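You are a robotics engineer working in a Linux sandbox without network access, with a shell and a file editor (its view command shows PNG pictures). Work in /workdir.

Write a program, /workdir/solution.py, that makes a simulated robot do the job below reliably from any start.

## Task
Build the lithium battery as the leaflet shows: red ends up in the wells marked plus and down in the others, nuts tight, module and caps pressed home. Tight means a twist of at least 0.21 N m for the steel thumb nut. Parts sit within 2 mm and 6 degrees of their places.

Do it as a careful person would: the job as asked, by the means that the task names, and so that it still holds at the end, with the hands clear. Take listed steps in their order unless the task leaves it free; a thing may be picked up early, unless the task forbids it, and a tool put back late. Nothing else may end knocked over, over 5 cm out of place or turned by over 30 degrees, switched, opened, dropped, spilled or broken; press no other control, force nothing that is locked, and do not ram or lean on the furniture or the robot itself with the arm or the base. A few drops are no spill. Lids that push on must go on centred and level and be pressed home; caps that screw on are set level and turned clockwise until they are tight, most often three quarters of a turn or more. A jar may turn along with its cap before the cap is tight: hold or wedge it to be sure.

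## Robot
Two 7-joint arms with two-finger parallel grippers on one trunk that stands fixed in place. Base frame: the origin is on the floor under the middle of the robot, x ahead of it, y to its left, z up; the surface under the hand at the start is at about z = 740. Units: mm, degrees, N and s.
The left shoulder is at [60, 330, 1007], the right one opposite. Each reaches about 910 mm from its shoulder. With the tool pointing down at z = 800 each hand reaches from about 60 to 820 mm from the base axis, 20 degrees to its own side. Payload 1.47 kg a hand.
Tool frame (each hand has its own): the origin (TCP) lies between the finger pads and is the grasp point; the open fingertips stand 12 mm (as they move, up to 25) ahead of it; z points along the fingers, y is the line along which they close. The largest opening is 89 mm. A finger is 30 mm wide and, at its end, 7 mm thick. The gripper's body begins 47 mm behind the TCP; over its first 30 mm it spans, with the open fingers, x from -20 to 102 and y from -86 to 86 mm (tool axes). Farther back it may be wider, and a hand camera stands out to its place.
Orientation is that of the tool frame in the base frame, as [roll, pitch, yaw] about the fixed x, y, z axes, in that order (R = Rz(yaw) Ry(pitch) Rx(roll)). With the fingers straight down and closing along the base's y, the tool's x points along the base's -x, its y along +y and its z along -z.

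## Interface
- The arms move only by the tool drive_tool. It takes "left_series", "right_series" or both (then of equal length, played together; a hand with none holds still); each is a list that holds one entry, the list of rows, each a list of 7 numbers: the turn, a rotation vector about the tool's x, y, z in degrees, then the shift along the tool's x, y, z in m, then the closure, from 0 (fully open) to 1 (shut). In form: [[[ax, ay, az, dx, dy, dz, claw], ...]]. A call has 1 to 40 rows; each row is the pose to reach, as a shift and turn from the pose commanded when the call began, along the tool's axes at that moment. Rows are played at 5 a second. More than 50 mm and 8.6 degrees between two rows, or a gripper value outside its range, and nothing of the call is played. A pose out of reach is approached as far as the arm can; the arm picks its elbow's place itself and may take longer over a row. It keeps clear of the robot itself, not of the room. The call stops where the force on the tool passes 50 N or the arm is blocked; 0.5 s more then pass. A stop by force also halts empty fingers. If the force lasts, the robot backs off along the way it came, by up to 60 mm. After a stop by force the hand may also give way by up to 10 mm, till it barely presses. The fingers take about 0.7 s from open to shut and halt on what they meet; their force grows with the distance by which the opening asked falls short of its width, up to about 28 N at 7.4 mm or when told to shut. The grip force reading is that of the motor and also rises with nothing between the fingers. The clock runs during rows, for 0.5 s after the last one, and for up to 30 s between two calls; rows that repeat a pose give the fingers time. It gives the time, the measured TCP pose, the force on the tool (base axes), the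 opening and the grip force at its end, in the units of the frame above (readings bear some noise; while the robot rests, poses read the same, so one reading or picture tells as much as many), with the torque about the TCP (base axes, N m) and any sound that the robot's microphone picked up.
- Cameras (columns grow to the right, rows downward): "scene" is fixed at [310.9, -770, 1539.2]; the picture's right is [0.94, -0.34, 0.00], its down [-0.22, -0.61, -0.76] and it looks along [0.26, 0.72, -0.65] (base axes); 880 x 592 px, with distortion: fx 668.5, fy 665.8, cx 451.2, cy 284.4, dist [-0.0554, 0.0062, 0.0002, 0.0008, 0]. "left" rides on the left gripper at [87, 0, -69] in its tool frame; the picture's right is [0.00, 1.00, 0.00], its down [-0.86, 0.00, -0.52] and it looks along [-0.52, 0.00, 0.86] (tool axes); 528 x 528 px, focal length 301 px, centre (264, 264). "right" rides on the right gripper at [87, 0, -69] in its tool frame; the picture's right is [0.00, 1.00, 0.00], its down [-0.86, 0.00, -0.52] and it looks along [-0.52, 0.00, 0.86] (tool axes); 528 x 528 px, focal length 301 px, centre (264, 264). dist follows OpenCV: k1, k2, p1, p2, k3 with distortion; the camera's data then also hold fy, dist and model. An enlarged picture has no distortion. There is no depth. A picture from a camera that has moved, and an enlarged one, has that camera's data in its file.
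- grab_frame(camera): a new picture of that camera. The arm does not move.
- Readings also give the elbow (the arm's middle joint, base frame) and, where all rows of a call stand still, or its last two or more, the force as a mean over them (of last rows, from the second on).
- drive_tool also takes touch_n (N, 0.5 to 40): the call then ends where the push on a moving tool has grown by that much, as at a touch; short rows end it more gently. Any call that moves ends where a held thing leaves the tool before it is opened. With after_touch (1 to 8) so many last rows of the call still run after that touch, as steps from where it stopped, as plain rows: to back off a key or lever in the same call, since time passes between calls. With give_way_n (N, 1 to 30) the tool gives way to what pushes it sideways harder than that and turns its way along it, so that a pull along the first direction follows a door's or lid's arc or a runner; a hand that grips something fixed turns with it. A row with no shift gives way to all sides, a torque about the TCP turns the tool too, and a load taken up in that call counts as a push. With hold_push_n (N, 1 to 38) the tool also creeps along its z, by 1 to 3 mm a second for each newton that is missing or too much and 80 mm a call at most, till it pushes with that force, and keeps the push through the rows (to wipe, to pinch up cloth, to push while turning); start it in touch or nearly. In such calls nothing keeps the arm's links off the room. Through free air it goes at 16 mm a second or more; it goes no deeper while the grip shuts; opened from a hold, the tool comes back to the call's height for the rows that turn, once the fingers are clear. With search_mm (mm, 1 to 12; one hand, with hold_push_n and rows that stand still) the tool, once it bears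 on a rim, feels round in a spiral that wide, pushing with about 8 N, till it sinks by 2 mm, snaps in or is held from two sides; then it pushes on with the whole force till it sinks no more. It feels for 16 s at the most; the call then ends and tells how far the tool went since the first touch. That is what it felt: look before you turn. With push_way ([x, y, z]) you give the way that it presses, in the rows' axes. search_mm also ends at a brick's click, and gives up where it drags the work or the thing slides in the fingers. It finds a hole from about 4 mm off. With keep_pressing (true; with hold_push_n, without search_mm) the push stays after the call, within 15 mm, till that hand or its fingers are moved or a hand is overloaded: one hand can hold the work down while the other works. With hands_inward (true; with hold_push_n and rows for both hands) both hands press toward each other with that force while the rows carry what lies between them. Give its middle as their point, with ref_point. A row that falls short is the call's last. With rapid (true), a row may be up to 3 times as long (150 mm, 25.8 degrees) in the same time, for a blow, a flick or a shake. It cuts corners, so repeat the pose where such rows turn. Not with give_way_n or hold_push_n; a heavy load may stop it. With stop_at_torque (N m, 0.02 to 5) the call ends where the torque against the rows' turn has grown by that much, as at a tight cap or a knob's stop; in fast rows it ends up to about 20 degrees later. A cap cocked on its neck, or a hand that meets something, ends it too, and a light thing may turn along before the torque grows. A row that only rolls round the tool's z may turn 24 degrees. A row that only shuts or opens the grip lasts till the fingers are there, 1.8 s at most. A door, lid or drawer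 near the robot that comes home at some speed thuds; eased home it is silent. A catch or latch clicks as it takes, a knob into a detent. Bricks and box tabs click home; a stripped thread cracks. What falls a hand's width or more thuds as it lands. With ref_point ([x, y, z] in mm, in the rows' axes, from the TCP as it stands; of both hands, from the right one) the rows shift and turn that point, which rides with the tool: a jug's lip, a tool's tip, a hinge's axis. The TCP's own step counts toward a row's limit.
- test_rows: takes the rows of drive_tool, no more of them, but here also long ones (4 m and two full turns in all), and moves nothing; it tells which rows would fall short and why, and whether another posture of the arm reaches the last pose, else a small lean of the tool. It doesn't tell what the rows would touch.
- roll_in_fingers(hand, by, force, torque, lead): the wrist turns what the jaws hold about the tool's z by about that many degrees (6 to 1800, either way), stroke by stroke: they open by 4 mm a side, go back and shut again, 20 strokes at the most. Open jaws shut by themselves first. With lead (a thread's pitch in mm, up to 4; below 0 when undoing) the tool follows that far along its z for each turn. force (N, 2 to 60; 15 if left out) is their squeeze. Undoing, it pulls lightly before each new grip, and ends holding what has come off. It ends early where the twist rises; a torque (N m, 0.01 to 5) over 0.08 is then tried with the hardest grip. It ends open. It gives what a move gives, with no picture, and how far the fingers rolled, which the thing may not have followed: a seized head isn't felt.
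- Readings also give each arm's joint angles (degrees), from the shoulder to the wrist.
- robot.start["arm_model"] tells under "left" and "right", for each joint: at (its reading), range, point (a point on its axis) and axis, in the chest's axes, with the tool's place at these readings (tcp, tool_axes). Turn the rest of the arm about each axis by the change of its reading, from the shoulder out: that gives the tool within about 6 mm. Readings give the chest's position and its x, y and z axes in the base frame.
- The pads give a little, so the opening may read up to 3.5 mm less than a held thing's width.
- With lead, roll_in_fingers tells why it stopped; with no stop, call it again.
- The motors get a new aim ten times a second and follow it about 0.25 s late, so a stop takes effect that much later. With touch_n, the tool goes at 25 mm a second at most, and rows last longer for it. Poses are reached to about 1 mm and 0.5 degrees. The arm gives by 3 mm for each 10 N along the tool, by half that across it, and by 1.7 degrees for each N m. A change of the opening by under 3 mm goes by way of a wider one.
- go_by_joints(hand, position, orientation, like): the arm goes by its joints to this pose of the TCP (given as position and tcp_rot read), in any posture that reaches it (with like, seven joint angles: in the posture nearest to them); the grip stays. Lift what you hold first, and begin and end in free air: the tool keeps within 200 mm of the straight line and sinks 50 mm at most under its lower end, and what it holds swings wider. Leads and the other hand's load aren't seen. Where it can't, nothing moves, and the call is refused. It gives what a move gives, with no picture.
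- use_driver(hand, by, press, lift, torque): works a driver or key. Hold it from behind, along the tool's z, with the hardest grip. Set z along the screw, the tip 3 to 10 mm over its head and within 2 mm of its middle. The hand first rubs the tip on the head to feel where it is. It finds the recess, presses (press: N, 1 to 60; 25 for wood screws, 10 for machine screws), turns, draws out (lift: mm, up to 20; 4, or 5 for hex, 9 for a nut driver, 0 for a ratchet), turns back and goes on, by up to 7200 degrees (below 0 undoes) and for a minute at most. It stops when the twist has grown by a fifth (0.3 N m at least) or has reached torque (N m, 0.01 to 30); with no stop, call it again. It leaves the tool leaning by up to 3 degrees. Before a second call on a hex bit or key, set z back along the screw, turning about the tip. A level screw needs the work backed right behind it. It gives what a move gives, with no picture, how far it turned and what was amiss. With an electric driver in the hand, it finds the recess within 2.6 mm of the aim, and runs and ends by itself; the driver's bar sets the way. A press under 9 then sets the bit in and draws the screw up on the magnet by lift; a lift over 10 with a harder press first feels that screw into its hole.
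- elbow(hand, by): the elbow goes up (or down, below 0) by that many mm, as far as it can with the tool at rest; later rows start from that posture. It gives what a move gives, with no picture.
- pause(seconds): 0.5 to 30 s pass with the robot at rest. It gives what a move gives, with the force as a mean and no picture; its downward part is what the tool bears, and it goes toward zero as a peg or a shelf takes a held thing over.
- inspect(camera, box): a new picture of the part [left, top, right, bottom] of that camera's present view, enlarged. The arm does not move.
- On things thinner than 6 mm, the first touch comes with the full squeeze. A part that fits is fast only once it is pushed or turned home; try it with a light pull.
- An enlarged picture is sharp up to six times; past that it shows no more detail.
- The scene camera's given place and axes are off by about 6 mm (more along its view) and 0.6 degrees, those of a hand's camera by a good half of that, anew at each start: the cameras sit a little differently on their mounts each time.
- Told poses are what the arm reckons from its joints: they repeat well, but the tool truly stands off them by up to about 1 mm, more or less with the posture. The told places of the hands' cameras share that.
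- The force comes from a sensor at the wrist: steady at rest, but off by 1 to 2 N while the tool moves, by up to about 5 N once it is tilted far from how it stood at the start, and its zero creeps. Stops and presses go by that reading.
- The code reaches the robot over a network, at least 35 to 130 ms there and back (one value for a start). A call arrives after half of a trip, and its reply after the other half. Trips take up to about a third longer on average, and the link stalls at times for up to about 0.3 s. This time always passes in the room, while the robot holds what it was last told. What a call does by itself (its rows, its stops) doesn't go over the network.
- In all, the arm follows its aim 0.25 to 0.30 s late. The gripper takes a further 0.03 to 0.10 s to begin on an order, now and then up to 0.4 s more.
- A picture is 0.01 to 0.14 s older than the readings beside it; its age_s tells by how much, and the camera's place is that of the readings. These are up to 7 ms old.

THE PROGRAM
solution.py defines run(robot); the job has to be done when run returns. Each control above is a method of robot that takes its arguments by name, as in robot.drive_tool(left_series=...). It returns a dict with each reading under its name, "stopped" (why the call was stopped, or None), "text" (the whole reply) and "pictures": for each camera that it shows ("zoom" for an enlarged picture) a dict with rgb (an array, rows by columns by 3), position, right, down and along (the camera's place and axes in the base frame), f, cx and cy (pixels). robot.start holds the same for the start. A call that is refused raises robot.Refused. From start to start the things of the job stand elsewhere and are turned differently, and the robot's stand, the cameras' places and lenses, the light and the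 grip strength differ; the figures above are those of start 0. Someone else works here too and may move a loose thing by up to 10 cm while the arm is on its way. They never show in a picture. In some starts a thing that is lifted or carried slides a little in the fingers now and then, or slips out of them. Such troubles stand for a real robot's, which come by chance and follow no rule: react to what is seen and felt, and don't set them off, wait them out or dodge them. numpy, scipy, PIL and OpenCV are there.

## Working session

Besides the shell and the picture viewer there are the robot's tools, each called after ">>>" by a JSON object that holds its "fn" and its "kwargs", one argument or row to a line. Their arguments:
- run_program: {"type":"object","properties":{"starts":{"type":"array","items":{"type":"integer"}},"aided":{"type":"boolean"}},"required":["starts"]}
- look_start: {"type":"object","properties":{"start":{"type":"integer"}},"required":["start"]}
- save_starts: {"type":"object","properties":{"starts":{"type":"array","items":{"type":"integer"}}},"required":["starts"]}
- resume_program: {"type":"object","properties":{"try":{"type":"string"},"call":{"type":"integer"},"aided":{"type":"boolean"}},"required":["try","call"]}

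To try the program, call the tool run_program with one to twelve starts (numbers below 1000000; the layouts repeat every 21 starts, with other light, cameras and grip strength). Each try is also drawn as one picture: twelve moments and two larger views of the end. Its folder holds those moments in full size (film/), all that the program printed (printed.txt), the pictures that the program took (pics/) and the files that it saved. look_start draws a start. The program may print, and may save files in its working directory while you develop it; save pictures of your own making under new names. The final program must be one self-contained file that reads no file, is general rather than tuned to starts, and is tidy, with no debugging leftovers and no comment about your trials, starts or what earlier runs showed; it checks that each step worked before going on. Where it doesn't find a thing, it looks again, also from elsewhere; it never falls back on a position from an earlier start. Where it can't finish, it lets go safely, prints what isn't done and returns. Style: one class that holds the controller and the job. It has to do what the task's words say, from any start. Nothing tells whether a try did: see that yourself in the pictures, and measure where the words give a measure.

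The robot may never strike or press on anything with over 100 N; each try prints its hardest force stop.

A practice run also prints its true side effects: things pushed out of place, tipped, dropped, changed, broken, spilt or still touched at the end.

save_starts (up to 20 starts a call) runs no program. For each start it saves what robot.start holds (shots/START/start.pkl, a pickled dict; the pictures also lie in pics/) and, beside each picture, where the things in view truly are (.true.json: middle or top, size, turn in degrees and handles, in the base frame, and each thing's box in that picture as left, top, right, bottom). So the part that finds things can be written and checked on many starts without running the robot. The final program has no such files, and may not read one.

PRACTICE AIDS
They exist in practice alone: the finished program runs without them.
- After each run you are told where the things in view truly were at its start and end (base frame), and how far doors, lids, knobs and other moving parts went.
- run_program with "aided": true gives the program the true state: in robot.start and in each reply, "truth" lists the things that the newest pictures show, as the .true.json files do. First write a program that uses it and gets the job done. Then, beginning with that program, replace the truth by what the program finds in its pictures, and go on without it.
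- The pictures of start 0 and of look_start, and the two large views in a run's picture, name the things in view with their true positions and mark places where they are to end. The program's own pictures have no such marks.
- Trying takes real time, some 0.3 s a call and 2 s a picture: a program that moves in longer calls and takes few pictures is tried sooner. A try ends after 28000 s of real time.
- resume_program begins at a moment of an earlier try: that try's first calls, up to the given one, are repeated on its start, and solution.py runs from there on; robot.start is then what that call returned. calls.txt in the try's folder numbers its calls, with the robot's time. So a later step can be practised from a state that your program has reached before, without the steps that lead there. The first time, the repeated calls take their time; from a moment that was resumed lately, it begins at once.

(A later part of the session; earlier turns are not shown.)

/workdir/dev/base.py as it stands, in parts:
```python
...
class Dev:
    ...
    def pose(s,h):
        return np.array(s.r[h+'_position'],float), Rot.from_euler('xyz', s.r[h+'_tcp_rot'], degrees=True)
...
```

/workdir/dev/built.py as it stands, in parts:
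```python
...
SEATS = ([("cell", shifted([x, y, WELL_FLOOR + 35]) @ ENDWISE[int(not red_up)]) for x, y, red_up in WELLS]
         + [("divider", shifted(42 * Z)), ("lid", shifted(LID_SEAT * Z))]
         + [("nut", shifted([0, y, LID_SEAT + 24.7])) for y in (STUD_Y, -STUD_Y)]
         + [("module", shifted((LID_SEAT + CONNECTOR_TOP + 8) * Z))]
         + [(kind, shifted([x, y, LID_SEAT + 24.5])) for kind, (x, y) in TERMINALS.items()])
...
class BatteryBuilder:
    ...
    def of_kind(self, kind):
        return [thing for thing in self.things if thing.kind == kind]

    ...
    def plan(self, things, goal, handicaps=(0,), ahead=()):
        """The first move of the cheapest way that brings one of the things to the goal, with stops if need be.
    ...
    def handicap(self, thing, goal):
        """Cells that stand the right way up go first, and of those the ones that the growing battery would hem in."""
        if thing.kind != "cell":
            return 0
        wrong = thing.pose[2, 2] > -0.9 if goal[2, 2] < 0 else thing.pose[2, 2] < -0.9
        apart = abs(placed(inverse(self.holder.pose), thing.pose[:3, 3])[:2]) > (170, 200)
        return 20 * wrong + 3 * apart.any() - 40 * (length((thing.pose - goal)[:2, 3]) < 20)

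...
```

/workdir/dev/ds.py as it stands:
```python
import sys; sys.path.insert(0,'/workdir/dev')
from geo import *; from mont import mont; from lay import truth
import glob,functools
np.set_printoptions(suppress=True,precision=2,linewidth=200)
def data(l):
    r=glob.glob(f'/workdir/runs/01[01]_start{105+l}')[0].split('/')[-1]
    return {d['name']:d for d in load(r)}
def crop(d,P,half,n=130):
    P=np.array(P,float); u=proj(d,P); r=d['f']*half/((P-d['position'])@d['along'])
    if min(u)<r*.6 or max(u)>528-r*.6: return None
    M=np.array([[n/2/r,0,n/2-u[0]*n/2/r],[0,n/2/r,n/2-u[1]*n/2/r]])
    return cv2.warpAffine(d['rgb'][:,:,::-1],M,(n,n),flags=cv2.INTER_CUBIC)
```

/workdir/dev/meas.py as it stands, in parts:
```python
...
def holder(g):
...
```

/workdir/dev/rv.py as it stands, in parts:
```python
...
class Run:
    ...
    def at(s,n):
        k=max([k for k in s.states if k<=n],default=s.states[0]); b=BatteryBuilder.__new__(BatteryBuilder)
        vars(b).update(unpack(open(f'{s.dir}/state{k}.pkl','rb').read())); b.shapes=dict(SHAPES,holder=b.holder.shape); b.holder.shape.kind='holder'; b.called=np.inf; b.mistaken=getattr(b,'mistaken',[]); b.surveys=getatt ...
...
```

```bash
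cd /workdir/dev; cat off.py | head -40; cat > y1.py <<'EOF'
from rv import *
import resource, time
for name in sys.argv[1:]:
    r=Run(name); b=r.at(r.states[0]); b.hand='right'
    marks=[time.process_time()]
    b.stay_in_touch=lambda: marks.append(time.process_time())
    kind,seat=SEATS[0]
    goal=b.holder.pose@seat
    things=b.of_kind('cell')
    print([ (t.pose[:3,3].round().tolist(), round(t.pose[2,2],2), t.examined) for t in things])
    t0=time.process_time()
    m=b.plan(things,goal,[b.handicap(t,goal) for t in things])
    print(name,time.process_time()-t0,'max gap',np.diff(marks).max(),len(marks),'MB',resource.getrusage(resource.RUSAGE_SELF).ru_maxrss/1024,m.cost,m.final)
EOF
python3 y1.py 025_139; python3 y1.py 025_141;  python3 y1.py 021_5
```

```text
"""offline harness"""
import sys; sys.path.insert(0,'/workdir/dev')
from ds import *
import time
src=''.join(open(f).read() for f in sorted(glob.glob('/workdir/src/*.py')))
open('/workdir/dev/built.py','w').write(src)
from built import *
def toolof(d):
    p,r=d['tcp'][d['hand']]; F=np.eye(4); F[:3,:3]=Rotation.from_euler('xyz',r,degrees=True).as_matrix(); F[:3,3]=p; return F
def bare():
    b=BatteryBuilder.__new__(BatteryBuilder); b.mount={h:np.eye(4) for h in HANDS}; b.things=[]; b.shapes=dict(SHAPES); b.called=np.inf; b.mistaken=getattr(b,'mistaken',[]); b.surveys=getattr(b,'surveys',1); return b
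def mk(b,d,gap=88.8):
    v=b.make_view(d,d['hand'],toolof(d),gap); v.name=d['name']; return v
def thing(kind,pose): return Record(kind=kind,shape=SHAPES[kind],pose=pose)
def show(b,v,things,gamma=.7):
    im=(255*(np.clip(np.nan_to_num(np.exp(v.image)-10,nan=90),0,255)/255)**gamma).astype('B')[:,:,::-1].copy()
    for t in things:
        m=b.unhidden(t,v,b.things)
        if not m.any(): continue
        P,O,off,st,px=b.match_edges(t,v,.8,m)
        uv=b.pixels(v,placed(inverse(b.camera(v)),P)); ok=st*(abs(off)<.45+1.2*px)>.5
        for u,o in zip(uv,ok): cv2.circle(im,tuple((u*16).astype(int).tolist()),20,(0,255,0) if o else (255,0,255),-1,cv2.LINE_AA,4)
    return im
def desc(t): return f"{t.kind} {t.pose[:3,3]} {turn_of(t.pose)} q{t.quality:.2f} n{t.seen}"
def rigid(F): return np.r_[F[:3,3],turn_of(F)]
[([797.0, 205.0, 775.0], np.float64(1.0), False), ([713.0, 274.0, 786.0], np.float64(-1.0), False), ([796.0, 23.0, 775.0], np.float64(1.0), False), ([580.0, 335.0, 786.0], np.float64(-1.0), False), ([633.0, 426.0, 775.0], np.float64(1.0), False), ([570.0, 413.0, 775.0], np.float64(1.0), False), ([581.0, 211.0, 786.0], np.float64(-1.0), False), ([647.0, 273.0, 786.0], np.float64(-1.0), False), ([647.0, 211.0, 786.0], np.float64(-1.0), False), ([515.0, 211.0, 786.0], np.float64(-1.0), False), ([775.0, 406.0, 775.0], np.float64(1.0), False), ([472.0, 330.0, 786.0], np.float64(1.0), False)]
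025_139 4.72769996 max gap 0.5269065079999997 16 MB 864.09375 1.4398533665265976 True
[([605.0, 421.0, 775.0], np.float64(1.0), False), ([713.0, 276.0, 786.0], np.float64(-1.0), False), ([581.0, 339.0, 786.0], np.float64(-1.0), False), ([580.0, 215.0, 786.0], np.float64(-1.0), False), ([647.0, 276.0, 786.0], np.float64(-1.0), False), ([447.0, 304.0, 786.0], np.float64(1.0), False), ([514.0, 215.0, 786.0], np.float64(-1.0), False), ([646.0, 214.0, 786.0], np.float64(-1.0), False), ([844.0, 212.0, 757.0], np.float64(0.18), False), ([536.0, 446.0, 756.0], np.float64(-0.0), False), ([739.0, 394.0, 775.0], np.float64(1.0), False), ([760.0, 278.0, 786.0], np.float64(1.0), False)]
025_141 3.9885184550000004 max gap 0.5340212040000001 16 MB 816.96875 3.790722243956547 TrueTraceback (most recent call last):
  File "/workdir/dev/y1.py", line 10, in <module>
    print([ (t.pose[:3,3].round().tolist(), round(t.pose[2,2],2), t.examined) for t in things])
                                                                  ^^^^^^^^^^
AttributeError: 'types.SimpleNamespace' object has no attribute 'examined'
```

```bash
cd /workdir; grep -nE "^!!|^==|TROUBLE|thud" runs/025_start131/trace.txt | cut -c1-200 | head -60
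```

```text
32:== bring cell call 72 t131 done 1
59:== bring cell call 107 t208 done 3
79:== bring cell call 131 t252 done 5
99:== bring cell call 156 t306 done 7
108:  #167 go_by_joints TROUBLE the cell slipped out of the fingers :: 
109:!! RECOVER the cell slipped out of the fingers
110:== recover call 167 t332 done 7
151:== bring cell call 235 t463 done 9
172:== bring cell call 259 t498 done 11
193:== bring cell call 284 t538 done 13
213:== bring cell call 308 t574 done 15
233:== bring cell call 332 t616 done 17
243:  #344 drive_tool TROUBLE the cell slipped out of the fingers :: 
244:!! RECOVER the cell slipped out of the fingers
245:== recover call 344 t639 done 17
295:== bring cell call 429 t858 done 19
315:== bring cell call 453 t897 done 21
365:!! RECOVER the cell does not sit in its place
366:== recover call 511 t999 done 21
388:!! RECOVER the cell is not where it was
389:== recover call 558 t1125 done 21
420:== bring cell call 613 t1218 done 23
421:!! RECOVER no cell is in sight
422:== recover call 613 t1218 done 23
431:!! RECOVER no cell is in sight
432:== recover call 643 t1264 done 23
441:!! RECOVER no cell is in sight
442:== recover call 674 t1336 done 23
451:!! RECOVER no cell is in sight
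452:== recover call 705 t1402 done 23
461:!! RECOVER no cell is in sight
462:== recover call 735 t1449 done 23
472:== end call 766 t1523 done 23
```

```bash
cd /workdir; for s in 129 137 140 134; do echo "--- $s"; grep -nE "^!!|TROUBLE|thud" runs/025_start$s/trace.txt | cut -c1-260 | head -40; done
```

```text
--- 129
149:  #222 go_by_joints TROUBLE the cell slipped out of the fingers :: heard: thud
150:!! RECOVER the cell slipped out of the fingers
311:  #435 drive_tool TROUBLE the cell slipped out of the fingers :: 
312:!! RECOVER the cell slipped out of the fingers
453:!! RECOVER the nut is not where it was
557:  #765 drive_tool TROUBLE the nut slipped out of the fingers :: 
558:!! RECOVER the nut slipped out of the fingers
579:!! RECOVER the nut is not where it was
626:  #891 drive_tool TROUBLE the nut slipped out of the fingers :: 
627:!! RECOVER the nut slipped out of the fingers
648:!! RECOVER the nut is not where it was
667:!! RECOVER the nut is not where it was
--- 137
82:  #142 drive_tool TROUBLE the cell slipped out of the fingers :: heard: thud
83:!! RECOVER the cell slipped out of the fingers
256:  #367 drive_tool TROUBLE the cell slipped out of the fingers :: 
257:!! RECOVER the cell slipped out of the fingers
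259:  #368 t763 r drive1 [320.9 248.6 954.4] g12.0 F[ 0.6 -0.3 -0.3] Mz0.00   heard: thud
322:!! RECOVER no cell is in sight
332:!! RECOVER no cell is in sight
342:!! RECOVER no cell is in sight
361:!! RECOVER the cell is not where it was
371:!! RECOVER no cell is in sight
--- 140
184:  #260 t532 l drive4 [494.  355.9 953.9] g31.4 F[ 0.3 -0.1 -0.3] Mz-0.01   heard: thud
185:  #261 go_by_joints TROUBLE the cell slipped out of the fingers :: 
186:!! RECOVER the cell slipped out of the fingers
241:  #346 go_by_joints TROUBLE the cell slipped out of the fingers :: 
242:!! RECOVER the cell slipped out of the fingers
413:  #571 drive_tool TROUBLE the divider slipped out of the fingers :: 
414:!! RECOVER the divider slipped out of the fingers
505:!! RECOVER the lid does not go into its place
573:!! RECOVER the lid does not go into its place
604:!! RECOVER the lid is not where it was
657:!! RECOVER the lid does not go into its place
724:!! RECOVER the lid does not go into its place
--- 134
215:  #299 drive_tool TROUBLE the cell slipped out of the fingers :: heard: thud
216:!! RECOVER the cell slipped out of the fingers
695:!! RECOVER the black cap does not go into its place
```

```bash
cd /workdir; sed -n '99,135p;233,420p' runs/025_start131/trace.txt | grep -v "go_by" | cut -c1-190; cat runs/025_start131/printed.txt | tail -30 | cut -c1-250
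```

```text
== bring cell call 156 t306 done 7
PLAN cell left final=True cost3.2 [547. 222. 786.]->[618. -60. 795.] lean 0/0 w32 grip[-0.  -0.  25.5] 5.3s
    follow cell True q0.90 n156 d[ 0.1  0.7 -0. ] r[0.  0.  0.1] at [546.9 222.9 785.8] v[159, 160]
  #161 t320 l drive3 [547.2 222.6 854.4] g42.0 F[ 0.1 -0.4 -0.1] Mz0.00   
    follow cell True q0.84 n78 d[-0.1  0.1 -0. ] r[0. 0. 0.] at [546.8 223.  785.8] v[163]
  #164 t327 l drive10 [546.7 222.5 811.1] g42.0 F[ 0.2  0.1 -0.1] Mz0.00 {'touch_n': 4}  
  #165 t328 l drive1 [546.8 222.6 811.2] g32.0 F[0.5 0.5 0.1] Mz0.00   
  #166 t330 l drive4 [546.2 222.6 945.9] g32.0 F[-0.2  0.2 -1.3] Mz0.01   
!! RECOVER the cell slipped out of the fingers
== recover call 167 t332 done 7
  #168 t333 l drive1 [619.  -59.5 945.4] g12.0 F[0.1 0.1 0. ] Mz0.01   
    follow holder True q0.79 n2830 d[-0.1  1.8  0.2] r[-0.1  0.1 -0.1] at [585.  -38.7 751.2] v[171, 172, 173]
    search cell v[171, 172, 173] 20.4s: 
survey {'cell': -1}
    follow holder True q0.88 n743 d[ 0.5 -0.  -0. ] r[ 0.   0.  -0.2] at [585.4 -38.7 751. ] v[200, 201]
    follow cell False q0.09 n158 d[0. 0. 0.] r[0. 0. 0.] at [618.4 -58.9 795. ] v[200, 201]
    follow holder True q0.69 n731 d[-1.3  0.2 -0. ] r[0.  0.1 0. ] at [584.1 -38.6 751. ] v[204, 205]
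    follow cell False q0.13 n152 d[0. 0. 0.] r[0. 0. 0.] at [617.1 -58.7 794.9] v[204, 205]
    follow holder True q0.87 n635 d[-0.8 -0.6 -0. ] r[ 0.1  0.1 -0.1] at [583.3 -39.2 751. ] v[208, 209]
    follow cell False q0.12 n160 d[0. 0. 0.] r[0. 0. 0.] at [616.2 -59.4 794.9] v[208, 209]
    follow cell False q0.19 n156 d[0. 0. 0.] r[0. 0. 0.] at [616.2 -59.4 794.9] v[208, 209]
PLAN cell right final=True cost0.4 [547. 161. 786.]->[616. -59. 795.] lean 0/0 w32 grip[-0.  -0.  25.5] 5.1s
  #210 t425 r drive1 [517.1 -51.5 944.4] g42.4 F[ 1.9  1.  -1.1] Mz-0.17   
    follow cell True q0.87 n156 d[-1.1  1.5 -0. ] r[-0.   0.   0.2] at [545.5 162.2 785.8] v[213, 214]
    follow cell True q0.82 n44 d[-0.2  3.1  0. ] r[ 0.  0. -0.] at [343.1 180.  787.8] v[213, 214]
  #215 t432 r drive3 [545.8 162.4 855.1] g42.4 F[0.7 0.  0.1] Mz0.02   
    follow cell True q0.75 n78 d[ 0.3 -0.4 -0. ] r[-0.   0.   0.1] at [545.7 161.8 785.8] v[217]
== bring cell call 332 t616 done 17
PLAN cell left final=True cost4.5 [481. 286. 786.]->[551. -19. 795.] lean 0/0 w32 grip[-10.   -0.   33.5] 1.7s
  #334 t624 l drive1 [ 499.9  346.8 1239.7] g42.0 F[0.5 0.  0.2] Mz0.00   
    follow cell True q0.89 n156 d[-0.  -1.1 -0. ] r[-0.   0.   0.2] at [480.7 284.7 785.8] v[337, 338]
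  #339 t630 l drive3 [491.1 281.3 854.7] g42.0 F[-0.2 -0.1  0.5] Mz0.00   
    follow cell True q0.88 n78 d[-0.   0.1 -0. ] r[0. 0. 0.] at [480.7 284.8 785.8] v[341]
  #342 t635 l drive9 [489.9 281.9 819.1] g42.0 F[ 0.2 -0.2  0.2] Mz0.00 {'touch_n': 4}  
  #343 t637 l drive1 [490.6 281.8 819.6] g31.6 F[ 1.4 -0.6  0.5] Mz-0.02   
  #344 drive_tool TROUBLE the cell slipped out of the fingers :: 
!! RECOVER the cell slipped out of the fingers
== recover call 344 t639 done 17
  #345 t640 l drive1 [490.2 282.1 953.7] g12.0 F[ 0.2 -0.3  0.3] Mz0.00   
    follow holder True q0.76 n3149 d[ 0.9 -0.1  0.2] r[0.1 0.1 0.2] at [585.  -39.1 751.2] v[348, 349, 350]
    search cell v[348, 349, 350] 28.7s: [476.  244.1 774.7] [-69.1  70.3  68.2] q0.87 n325
survey {'cell': -1}
    search cell v[382, 385] 0.3s: [476.4 244.3 775.4] [-67.7  70.   67.9] q0.90 n159
    search cell+ v[382, 385] 0.6s: [476.1 244.1 774.4] [-67.3  69.6  68.2] q0.82 n160
EXAMINED cell [476.4 244.3 775.4] t90 q0.90
PLAN cell left final=False cost33.3 [476. 244. 775.]->[650. 409. 775.] lean 30/60 w32 grip[-17.7  -0.   27.5] 18.7s
  #388 t797 l drive1 [499.6 208.3 920.2] g42.0 F[0.4 0.2 0. ] Mz0.00   
    follow cell True q0.83 n184 d[ 0.6 -0.6 -0. ] r[-0.   0.   0.4] at [477.  243.7 775.4] v[391, 392]
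  #393 t802 l drive2 [476.1 214.8 829.4] g42.0 F[0.  0.2 0.2] Mz-0.01   
    follow cell True q0.83 n91 d[-0.   0.3 -0. ] r[-0.   0.  -0.2] at [476.9 244.  775.4] v[395]
  #396 t807 l drive9 [476.4 215.  790.1] g42.0 F[0.1 0.  0.3] Mz0.01 {'touch_n': 4}  
  #397 t808 l drive1 [476.6 214.8 790.5] g31.6 F[-0.3  0.3  0. ] Mz0.01   
  #398 t810 l drive4 [476.9 214.3 916.6] g31.6 F[ 0.1  0.  -1.1] Mz0.01   
    follow cell True q0.77 n42 d[ 0.1 -0.2 -0.5] r[ 0.9  0.2 -0. ] at [650.2 408.9 919.4] v[401]
  #402 t819 l drive3 [654.4 394.4 820. ] g31.6 F[ 0.   0.1 -1.6] Mz0.01   
  #403 t821 l drive5 [654.  395.  805.5] g31.6 F[-0.4  0.3 -0.1] Mz-0.04 {'touch_n': 4} STOP stopped in row 5 (left hand): the force on the too 
  #404 t822 l drive1 [654.  395.  805.5] g42.0 F[-0.3  0.2 -0.5] Mz-0.03   
  #405 t824 l drive3 [653.8 394.8 909.1] g42.0 F[-0.4  0.4 -0.8] Mz-0.02   
PLAN cell left final=True cost3.8 [650. 409. 776.]->[552. -19. 795.] lean 0/0 w32 grip[-10.   -0.   33.5] 1.5s
    follow cell True q0.86 n182 d[ 0.2  0.6 -0. ] r[-0.  0. -0.] at [650.4 409.6 776. ] v[408, 409]
  #410 t833 l drive3 [661.4 409.  846.7] g42.0 F[ 0.6 -0.2  0.6] Mz0.00   
    follow cell True q0.84 n91 d[ 0.4  0.1 -0. ] r[0.  0.  0.1] at [650.8 409.7 775.9] v[412]
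  #413 t838 l drive9 [660.6 408.4 809.7] g42.0 F[ 0.5 -0.2  0.2] Mz0.01 {'touch_n': 4}  
  #414 t839 l drive1 [660.6 408.6 810. ] g32.0 F[-0.3  0.1  0.5] Mz0.01   
  #415 t841 l drive4 [660.6 408.6 954.3] g32.0 F[ 0.1  0.3 -1.2] Mz-0.01   
    follow cell True q0.82 n131 d[-0.1 -0.3 -0.1] r[ 0.5 -0.7 -0. ] at [552.  -19.1 919.1] v[418, 419]
    follow holder True q0.90 n549 d[ 0.3 -0.9 -0. ] r[-0.   0.   0.2] at [585.3 -40.  751. ] v[418, 419]
  #420 t848 l drive3 [548.5 -28.2 862. ] g32.0 F[ 0.3 -0.2 -0.6] Mz0.00   
    follow cell True q0.74 n130 d[-0.1 -0.  -0.1] r[ 0.1 -0.1 -0. ] at [552.2 -19.1 826.8] v[422, 423]
    follow holder True q0.84 n371 d[-0. -0. -0.] r[-0. -0. -0.] at [585.2 -40.1 751. ] v[422, 423]
  #424 t854 l drive9 [547.7 -28.5 830.4] g32.0 F[-0.2  0.1  0. ] Mz0.00 {'touch_n': 4} STOP stopped in row 9 (left hand): the force on the too 
  #425 t855 l drive1 [547.9 -27.1 830.5] g42.4 F[-0.1  0.2  0.5] Mz0.00   
  #426 t856 l drive3 [548.1 -26.  908.5] g42.0 F[0.1 0.1 0.2] Mz0.00   
    follow holder True q0.88 n474 d[-0. -0. -0.] r[-0. -0. -0.] at [585.2 -40.1 751. ] v[428, 429]
    follow cell True q0.66 n164 d[ 0.5  0.8 -0. ] r[ 0.7 -0.  -0. ] at [552.7 -19.3 794.9] v[428, 429]
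== bring cell call 429 t858 done 19
PLAN cell left final=True cost4.1 [320. 284. 775.]->[552. -60. 795.] lean 8/7 w32 grip[-7.1 -0.  33.2] 1.0s
    follow cell True q0.84 n166 d[-0.3  0.3 -0. ] r[-0.  0.  0.] at [319.6 284.5 775. ] v[432, 433]
  #434 t871 l drive3 [331.2 282.6 844.8] g42.4 F[ 0.   0.1 -0.1] Mz-0.01   
    follow cell True q0.89 n83 d[-0.3  0.2 -0. ] r[-0.  0. -0.] at [319.3 284.6 775. ] v[436]
  #437 t876 l drive9 [331.6 282.4 806.9] g42.0 F[-0.2  0.2 -0.1] Mz0.00 {'touch_n': 4}  
  #438 t877 l drive1 [331.5 282.5 806.9] g32.0 F[-0.2  0.5  0.5] Mz0.00   
  #439 t878 l drive4 [331.4 282.  951.8] g32.0 F[ 0.   0.1 -1.7] Mz0.00   
    follow cell True q0.93 n111 d[-0.1 -0.7 -0.1] r[-0.3 -0.2  0. ] at [552.3 -60.5 920.1] v[442, 443]
    follow holder True q0.89 n551 d[-0.1 -0.3 -0. ] r[-0.1 -0.  -0. ] at [585.1 -40.4 751. ] v[442, 443]
  #444 t887 l drive3 [547.  -69.8 859.6] g32.0 F[ 0.1  0.2 -1.2] Mz0.00   
    follow cell True q0.87 n110 d[0.  0.4 0.1] r[ 0.2  0.1 -0. ] at [552.7 -59.6 827.5] v[446, 447]
    follow holder True q0.84 n434 d[ 0.1 -0.   0. ] r[ 0.  -0.  -0.1] at [585.3 -40.4 751. ] v[446, 447]
  #448 t892 l drive9 [547.  -70.4 827.1] g32.0 F[-1.   0.6  1.8] Mz0.02 {'touch_n': 4}  
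  #449 t894 l drive1 [546.5 -70.9 824.5] g42.0 F[-0.1 -0.3  0. ] Mz0.00   
  #450 t896 l drive3 [546.4 -71.3 910.9] g42.0 F[-0.2  0.   0.4] Mz0.00   
    follow holder True q0.89 n467 d[ 0.1  0.2 -0. ] r[-0. -0.  0.] at [585.4 -40.2 751. ] v[452, 453]
    follow cell True q0.78 n146 d[ 0.8 -0.5 -0. ] r[-0.6 -0.4  0. ] at [553.1 -60.7 795. ] v[452, 453]
== bring cell call 453 t897 done 21
PLAN cell right final=False cost35.6 [737.  69. 756.]->[ 680. -491.  756.] lean 22/23 w32 grip[-1.4 -0.  18.5] 6.6s
    follow cell True q0.84 n170 d[-1.2  1.4 -0. ] r[-0.  -0.  -0.5] at [735.9  70.1 756.1] v[457, 458]
  #459 t919 r drive3 [730.7  70.1 809.7] g42.0 F[ 1.1  1.2 -0.2] Mz-0.10   
    follow cell True q0.65 n83 d[ 0.4 -0.5 -0. ] r[-0.  -0.  -0.1] at [736.4  69.6 756.1] v[461]
  #462 t924 r drive9 [730.1  70.5 773.6] g42.0 F[0.9 1.  0. ] Mz-0.09 {'touch_n': 4}  
  #463 t926 r drive1 [730.1  70.7 774. ] g31.6 F[0.8 1.6 0.2] Mz-0.10   
  #464 t928 r drive4 [730.1  70.8 918.4] g31.6 F[ 1.3  0.7 -0.9] Mz-0.07   
    follow cell True q0.76 n59 d[-0.2 -0.4  0.1] r[-0.5 -0.   0. ] at [ 680.7 -489.8  900.6] v[467]
  #468 t935 r drive3 [ 680.4 -484.7  790.4] g31.6 F[ 0.2 -1.3 -1.4] Mz0.04   
  #469 t937 r drive5 [ 680.8 -484.6  774.4] g31.6 F[-0.3 -1.1  1.3] Mz0.02 {'touch_n': 4}  
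  #470 t939 r drive1 [ 679.3 -484.1  772.3] g42.0 F[ 0.2 -1.1 -0.2] Mz0.04   
  #471 t942 r drive4 [ 679.  -484.6  911.8] g42.0 F[ 0.  -1.3  0. ] Mz0.06   
    search cell v[474, 477] 0.2s: [ 680.9 -490.8  756.1] [ 69.2  69.3 -69.2] q0.89 n177
    search cell+ v[474, 477] 0.5s: [ 680.9 -490.8  756.1] [ 69.2  69.3 -69.2] q0.89 n177
EXAMINED cell [ 680.9 -490.8  756.1] t90 q0.89
PLAN cell right final=True cost30.4 [ 681. -491.  756.]->[ 552. -100.  795.] lean 60/30 w32 grip[ 3.2 -0.  40. ] 0.4s
    follow cell True q0.81 n186 d[-0.3  0.5 -0. ] r[0. 0. 0.] at [ 680.6 -490.4  756.1] v[480, 481]
  #482 t961 r drive3 [ 680.2 -454.4  806.5] g42.0 F[-0.4 -3.1 -0.3] Mz0.18   
    follow cell True q0.79 n93 d[-0.2 -0.1 -0. ] r[ 0.   0.  -0.1] at [ 680.4 -490.5  756.1] v[484]
  #485 t965 r drive8 [ 680.4 -453.9  773.5] g42.0 F[ 0.1 -3.1 -0.2] Mz0.12 {'touch_n': 4}  
  #486 t967 r drive1 [ 680.3 -453.9  773.6] g31.6 F[-0.3 -3.2  0.1] Mz0.19   
  #487 t968 r drive4 [ 680.1 -453.6  919. ] g31.6 F[-0.1 -3.  -1.5] Mz0.15   
    follow cell True q0.74 n141 d[-0.2  0.8  0.2] r[1.7 0.  0. ] at [552.4 -99.7 919.7] v[491, 492]
    follow holder True q0.82 n538 d[-0.7  1.9  0. ] r[-0.   0.  -0.3] at [584.6 -38.4 751. ] v[491, 492]
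  #493 t976 r drive3 [ 551.3 -115.5  863.7] g31.6 F[ 0.3  2.8 -0.8] Mz-0.03   
    follow cell False q0.69 n140 d[0. 0. 0.] r[0. 0. 0.] at [551.1 -98.1 827.1] v[495, 496]
    follow cell True q0.82 n160 d[ 0.1  7.6 -4.5] r[-9.7  0.2 -0. ] at [551.1 -90.5 822.7] v[495, 496]
    follow holder True q0.77 n353 d[-0.2 -1.   0. ] r[-0.  -0.   0.1] at [584.4 -39.4 751. ] v[495, 496]
  #497 t982 r drive12 [ 550.4 -129.   846.1] g31.6 F[ 0.4  4.4 -0.1] Mz-0.05 {'touch_n': 4} STOP stopped in row 10 (right hand): the force on the t 
  #498 t985 r drive12 [ 551.5 -129.6  834.6] g31.6 F[0.6 6.4 0.3] Mz-0.05 {'touch_n': 8} STOP stopped in row 12 (right hand): the force on the t 
  #499 t986 r drive1 [ 551.6 -131.1  834.7] g42.0 F[0.5 3.4 0.3] Mz-0.03   
  #500 t988 r drive3 [ 551.9 -131.   912.5] g42.0 F[0.3 3.3 0.2] Mz-0.03   
    follow holder True q0.86 n572 d[-0.1 -0.1  0.1] r[-0.   0.  -0.1] at [584.4 -39.4 751.1] v[502, 503]
    follow cell False q0.49 n158 d[0. 0. 0.] r[0. 0. 0.] at [551.  -99.2 795.1] v[502, 503]
    follow holder True q0.81 n644 d[ 0.   0.6 -0. ] r[-0.   0.1  0.2] at [584.4 -38.8 751. ] v[506, 507]
    follow cell False q0.20 n162 d[0. 0. 0.] r[0. 0. 0.] at [551.3 -98.7 795.1] v[506, 507]
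    follow holder True q0.80 n590 d[-0.5 -0.6 -0. ] r[ 0.   0.  -0.4] at [583.8 -39.4 751. ] v[510, 511]
    follow cell False q0.29 n164 d[0. 0. 0.] r[0. 0. 0.] at [550.3 -99.1 795. ] v[510, 511]
    follow cell True q0.80 n178 d[ 1.1 -5.7  4.2] r[11.2 -0.4  0. ] at [ 551.4 -104.8  799.2] v[510, 511]
!! RECOVER the cell does not sit in its place
== recover call 511 t999 done 21
    follow cell True q0.54 n607 d[-0.6  2.   0. ] r[-0.   0.   5.9] at [ 550.8 -102.8  799.2] v[514, 515, 516]
    follow holder True q0.71 n2897 d[1.  0.8 0.1] r[0.1 0.1 0.2] at [584.9 -38.6 751.1] v[514, 515, 516]
    search cell v[514, 515, 516] 26.7s: 
survey {'cell': -1}
    follow holder True q0.79 n597 d[ 0.7 -1.1 -0. ] r[0.  0.1 0.2] at [585.6 -39.7 751. ] v[545, 546]
    follow cell False q0.39 n136 d[0. 0. 0.] r[0. 0. 0.] at [552.6 -99.7 795. ] v[545, 546]
    follow holder True q0.80 n493 d[-0.6 -0.2 -0. ] r[-0.1  0.   0.1] at [585.  -39.9 751. ] v[549, 550]
    follow cell False q0.25 n170 d[0. 0. 0.] r[0. 0. 0.] at [552.1 -99.8 795.1] v[549, 550]
    follow holder True q0.86 n432 d[-0.6  1.2 -0. ] r[0.  0.1 0. ] at [584.4 -38.7 751. ] v[553, 554]
    follow cell False q0.41 n160 d[0. 0. 0.] r[0. 0. 0.] at [551.5 -98.7 795. ] v[553, 554]
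    follow cell False q0.43 n112 d[0. 0. 0.] r[0. 0. 0.] at [551.5 -98.7 795. ] v[553, 554]
PLAN cell left final=True cost-38.9 [551. -99. 795.]->[551. -99. 795.] lean 0/0 w32 grip[-10.   -0.   33.5] 0.6s
    follow cell False q0.25 n166 d[0. 0. 0.] r[0. 0. 0.] at [551.5 -98.7 795. ] v[557, 558]
!! RECOVER the cell is not where it was
== recover call 558 t1125 done 21
    follow cell False q0.37 n332 d[0. 0. 0.] r[0. 0. 0.] at [551.5 -98.7 795. ] v[561, 562, 563]
    follow holder True q0.68 n2773 d[ 0.4 -0.3  0.1] r[ 0.   0.2 -0.2] at [584.8 -38.9 751.1] v[561, 562, 563]
    search cell v[561, 562, 563] 23.8s: [ 552.  -110.   801.5] [ -16.8 -179.1   -2.4] q0.62 n317
survey {'cell': -1}
PLAN cell right final=True cost-39.1 [ 552. -110.  801.]->[552. -99. 795.] lean 2/0 w32 grip[10.  -0.  33.5] 0.7s
    follow cell True q0.60 n166 d[-0.4  0.2  0. ] r[ 0.  -0.  -3.6] at [ 551.6 -109.8  801.5] v[592, 593]
  #594 t1195 r drive2 [ 549.1 -101.2  871.5] g42.0 F[0.7 0.8 0.6] Mz0.00   
    follow cell True q0.53 n81 d[ 0.1  0.1 -0. ] r[ 0.  -0.  -1.4] at [ 551.7 -109.7  801.5] v[596]
  #597 t1199 r drive9 [ 548.4 -101.3  835.1] g42.0 F[0.3 1.  0.2] Mz0.00 {'touch_n': 4}  
  #598 t1200 r drive1 [ 548.7 -101.1  835.5] g32.8 F[1.7 1.4 0.4] Mz0.00   
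  #599 t1202 r drive3 [ 548.2 -101.4  954.6] g32.4 F[ 0.3  0.8 -1.3] Mz0.00   
    follow cell False q0.36 n121 d[0. 0. 0.] r[0. 0. 0.] at [551.3 -98.5 920.1] v[602, 603]
    follow cell True q0.72 n116 d[-2.2 -3.4  1.4] r[-7.9  6.  -0.1] at [ 549.1 -101.9  921.5] v[602, 603]
    follow holder True q0.90 n595 d[ 0.   0.3 -0. ] r[-0.   0.1 -0.1] at [584.8 -38.7 751. ] v[602, 603]
  #604 t1209 r drive3 [ 545.6 -108.8  858.6] g32.4 F[ 0.6  1.6 -1.3] Mz-0.04   
    follow cell False q0.62 n114 d[0. 0. 0.] r[0. 0. 0.] at [551.3 -99.4 827.2] v[606, 607]
    follow cell False q0.68 n117 d[0. 0. 0.] r[0. 0. 0.] at [551.3 -99.4 827.2] v[606, 607]
    follow holder True q0.84 n358 d[ 0.1 -0.2 -0. ] r[0. 0. 0.] at [585.  -38.9 751. ] v[606, 607]
  #608 t1214 r drive9 [ 545.4 -108.   828.6] g32.4 F[1.2 1.5 0.1] Mz-0.01 {'touch_n': 4} STOP stopped in row 9 (right hand): the force on the to 
  #609 t1215 r drive1 [ 545.3 -108.   828.6] g42.4 F[0.7 1.6 0.1] Mz-0.02   
  #610 t1216 r drive3 [ 544.6 -108.1  911.4] g42.4 F[ 0.6  1.4 -0.2] Mz-0.05   
    follow holder True q0.87 n450 d[-0.1 -0.1 -0. ] r[-0.   0.1 -0.1] at [584.9 -39.  751. ] v[612, 613]
    follow cell True q0.78 n172 d[-0.  -0.6 -0. ] r[-1.  -1.2  0. ] at [551.6 -99.4 795. ] v[612, 613]
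== bring cell call 613 t1218 done 23
Trouble: the cell slipped out of the fingers
Trouble: the cell slipped out of the fingers
Trouble: the cell does not sit in its place
Trouble: the cell is not where it was
Trouble: no cell is in sight
Trouble: no cell is in sight
Trouble: no cell is in sight
Trouble: no cell is in sight
Trouble: no cell is in sight
Stopped, as a step failed again and again.  Not done: cell in its place (1 x), divider in its place (1 x), lid in its place (1 x), nut in its place (2 x), nut run down (2 x), nut tight (3 x), module in its place (1 x), black cap in its place (1 x), r
```

```bash
cd /workdir/dev; python3 mv.py 025_131:171,172,173,200,204,208,612,613 raw cols=4 size=400; cat mv.py
```

```text
"""sheet of overlays from several runs: RUN:n,n RUN:n  [raw] [cols=3] [size=420]"""
from rv import *
ims=[]; opt=dict(a.split('=') for a in sys.argv[1:] if '=' in a)
for a in sys.argv[1:]:
    if ':' in a:
        name,ns=a.split(':'); r=Run(name+'/') if False else Run(name)
        for n in map(int,ns.split(',')):
            ims.append(r.rgb(n) if 'raw' in sys.argv else r.overlay(n))
sheet(ims,int(opt.get('cols',3)),int(opt.get('size',420)))
```

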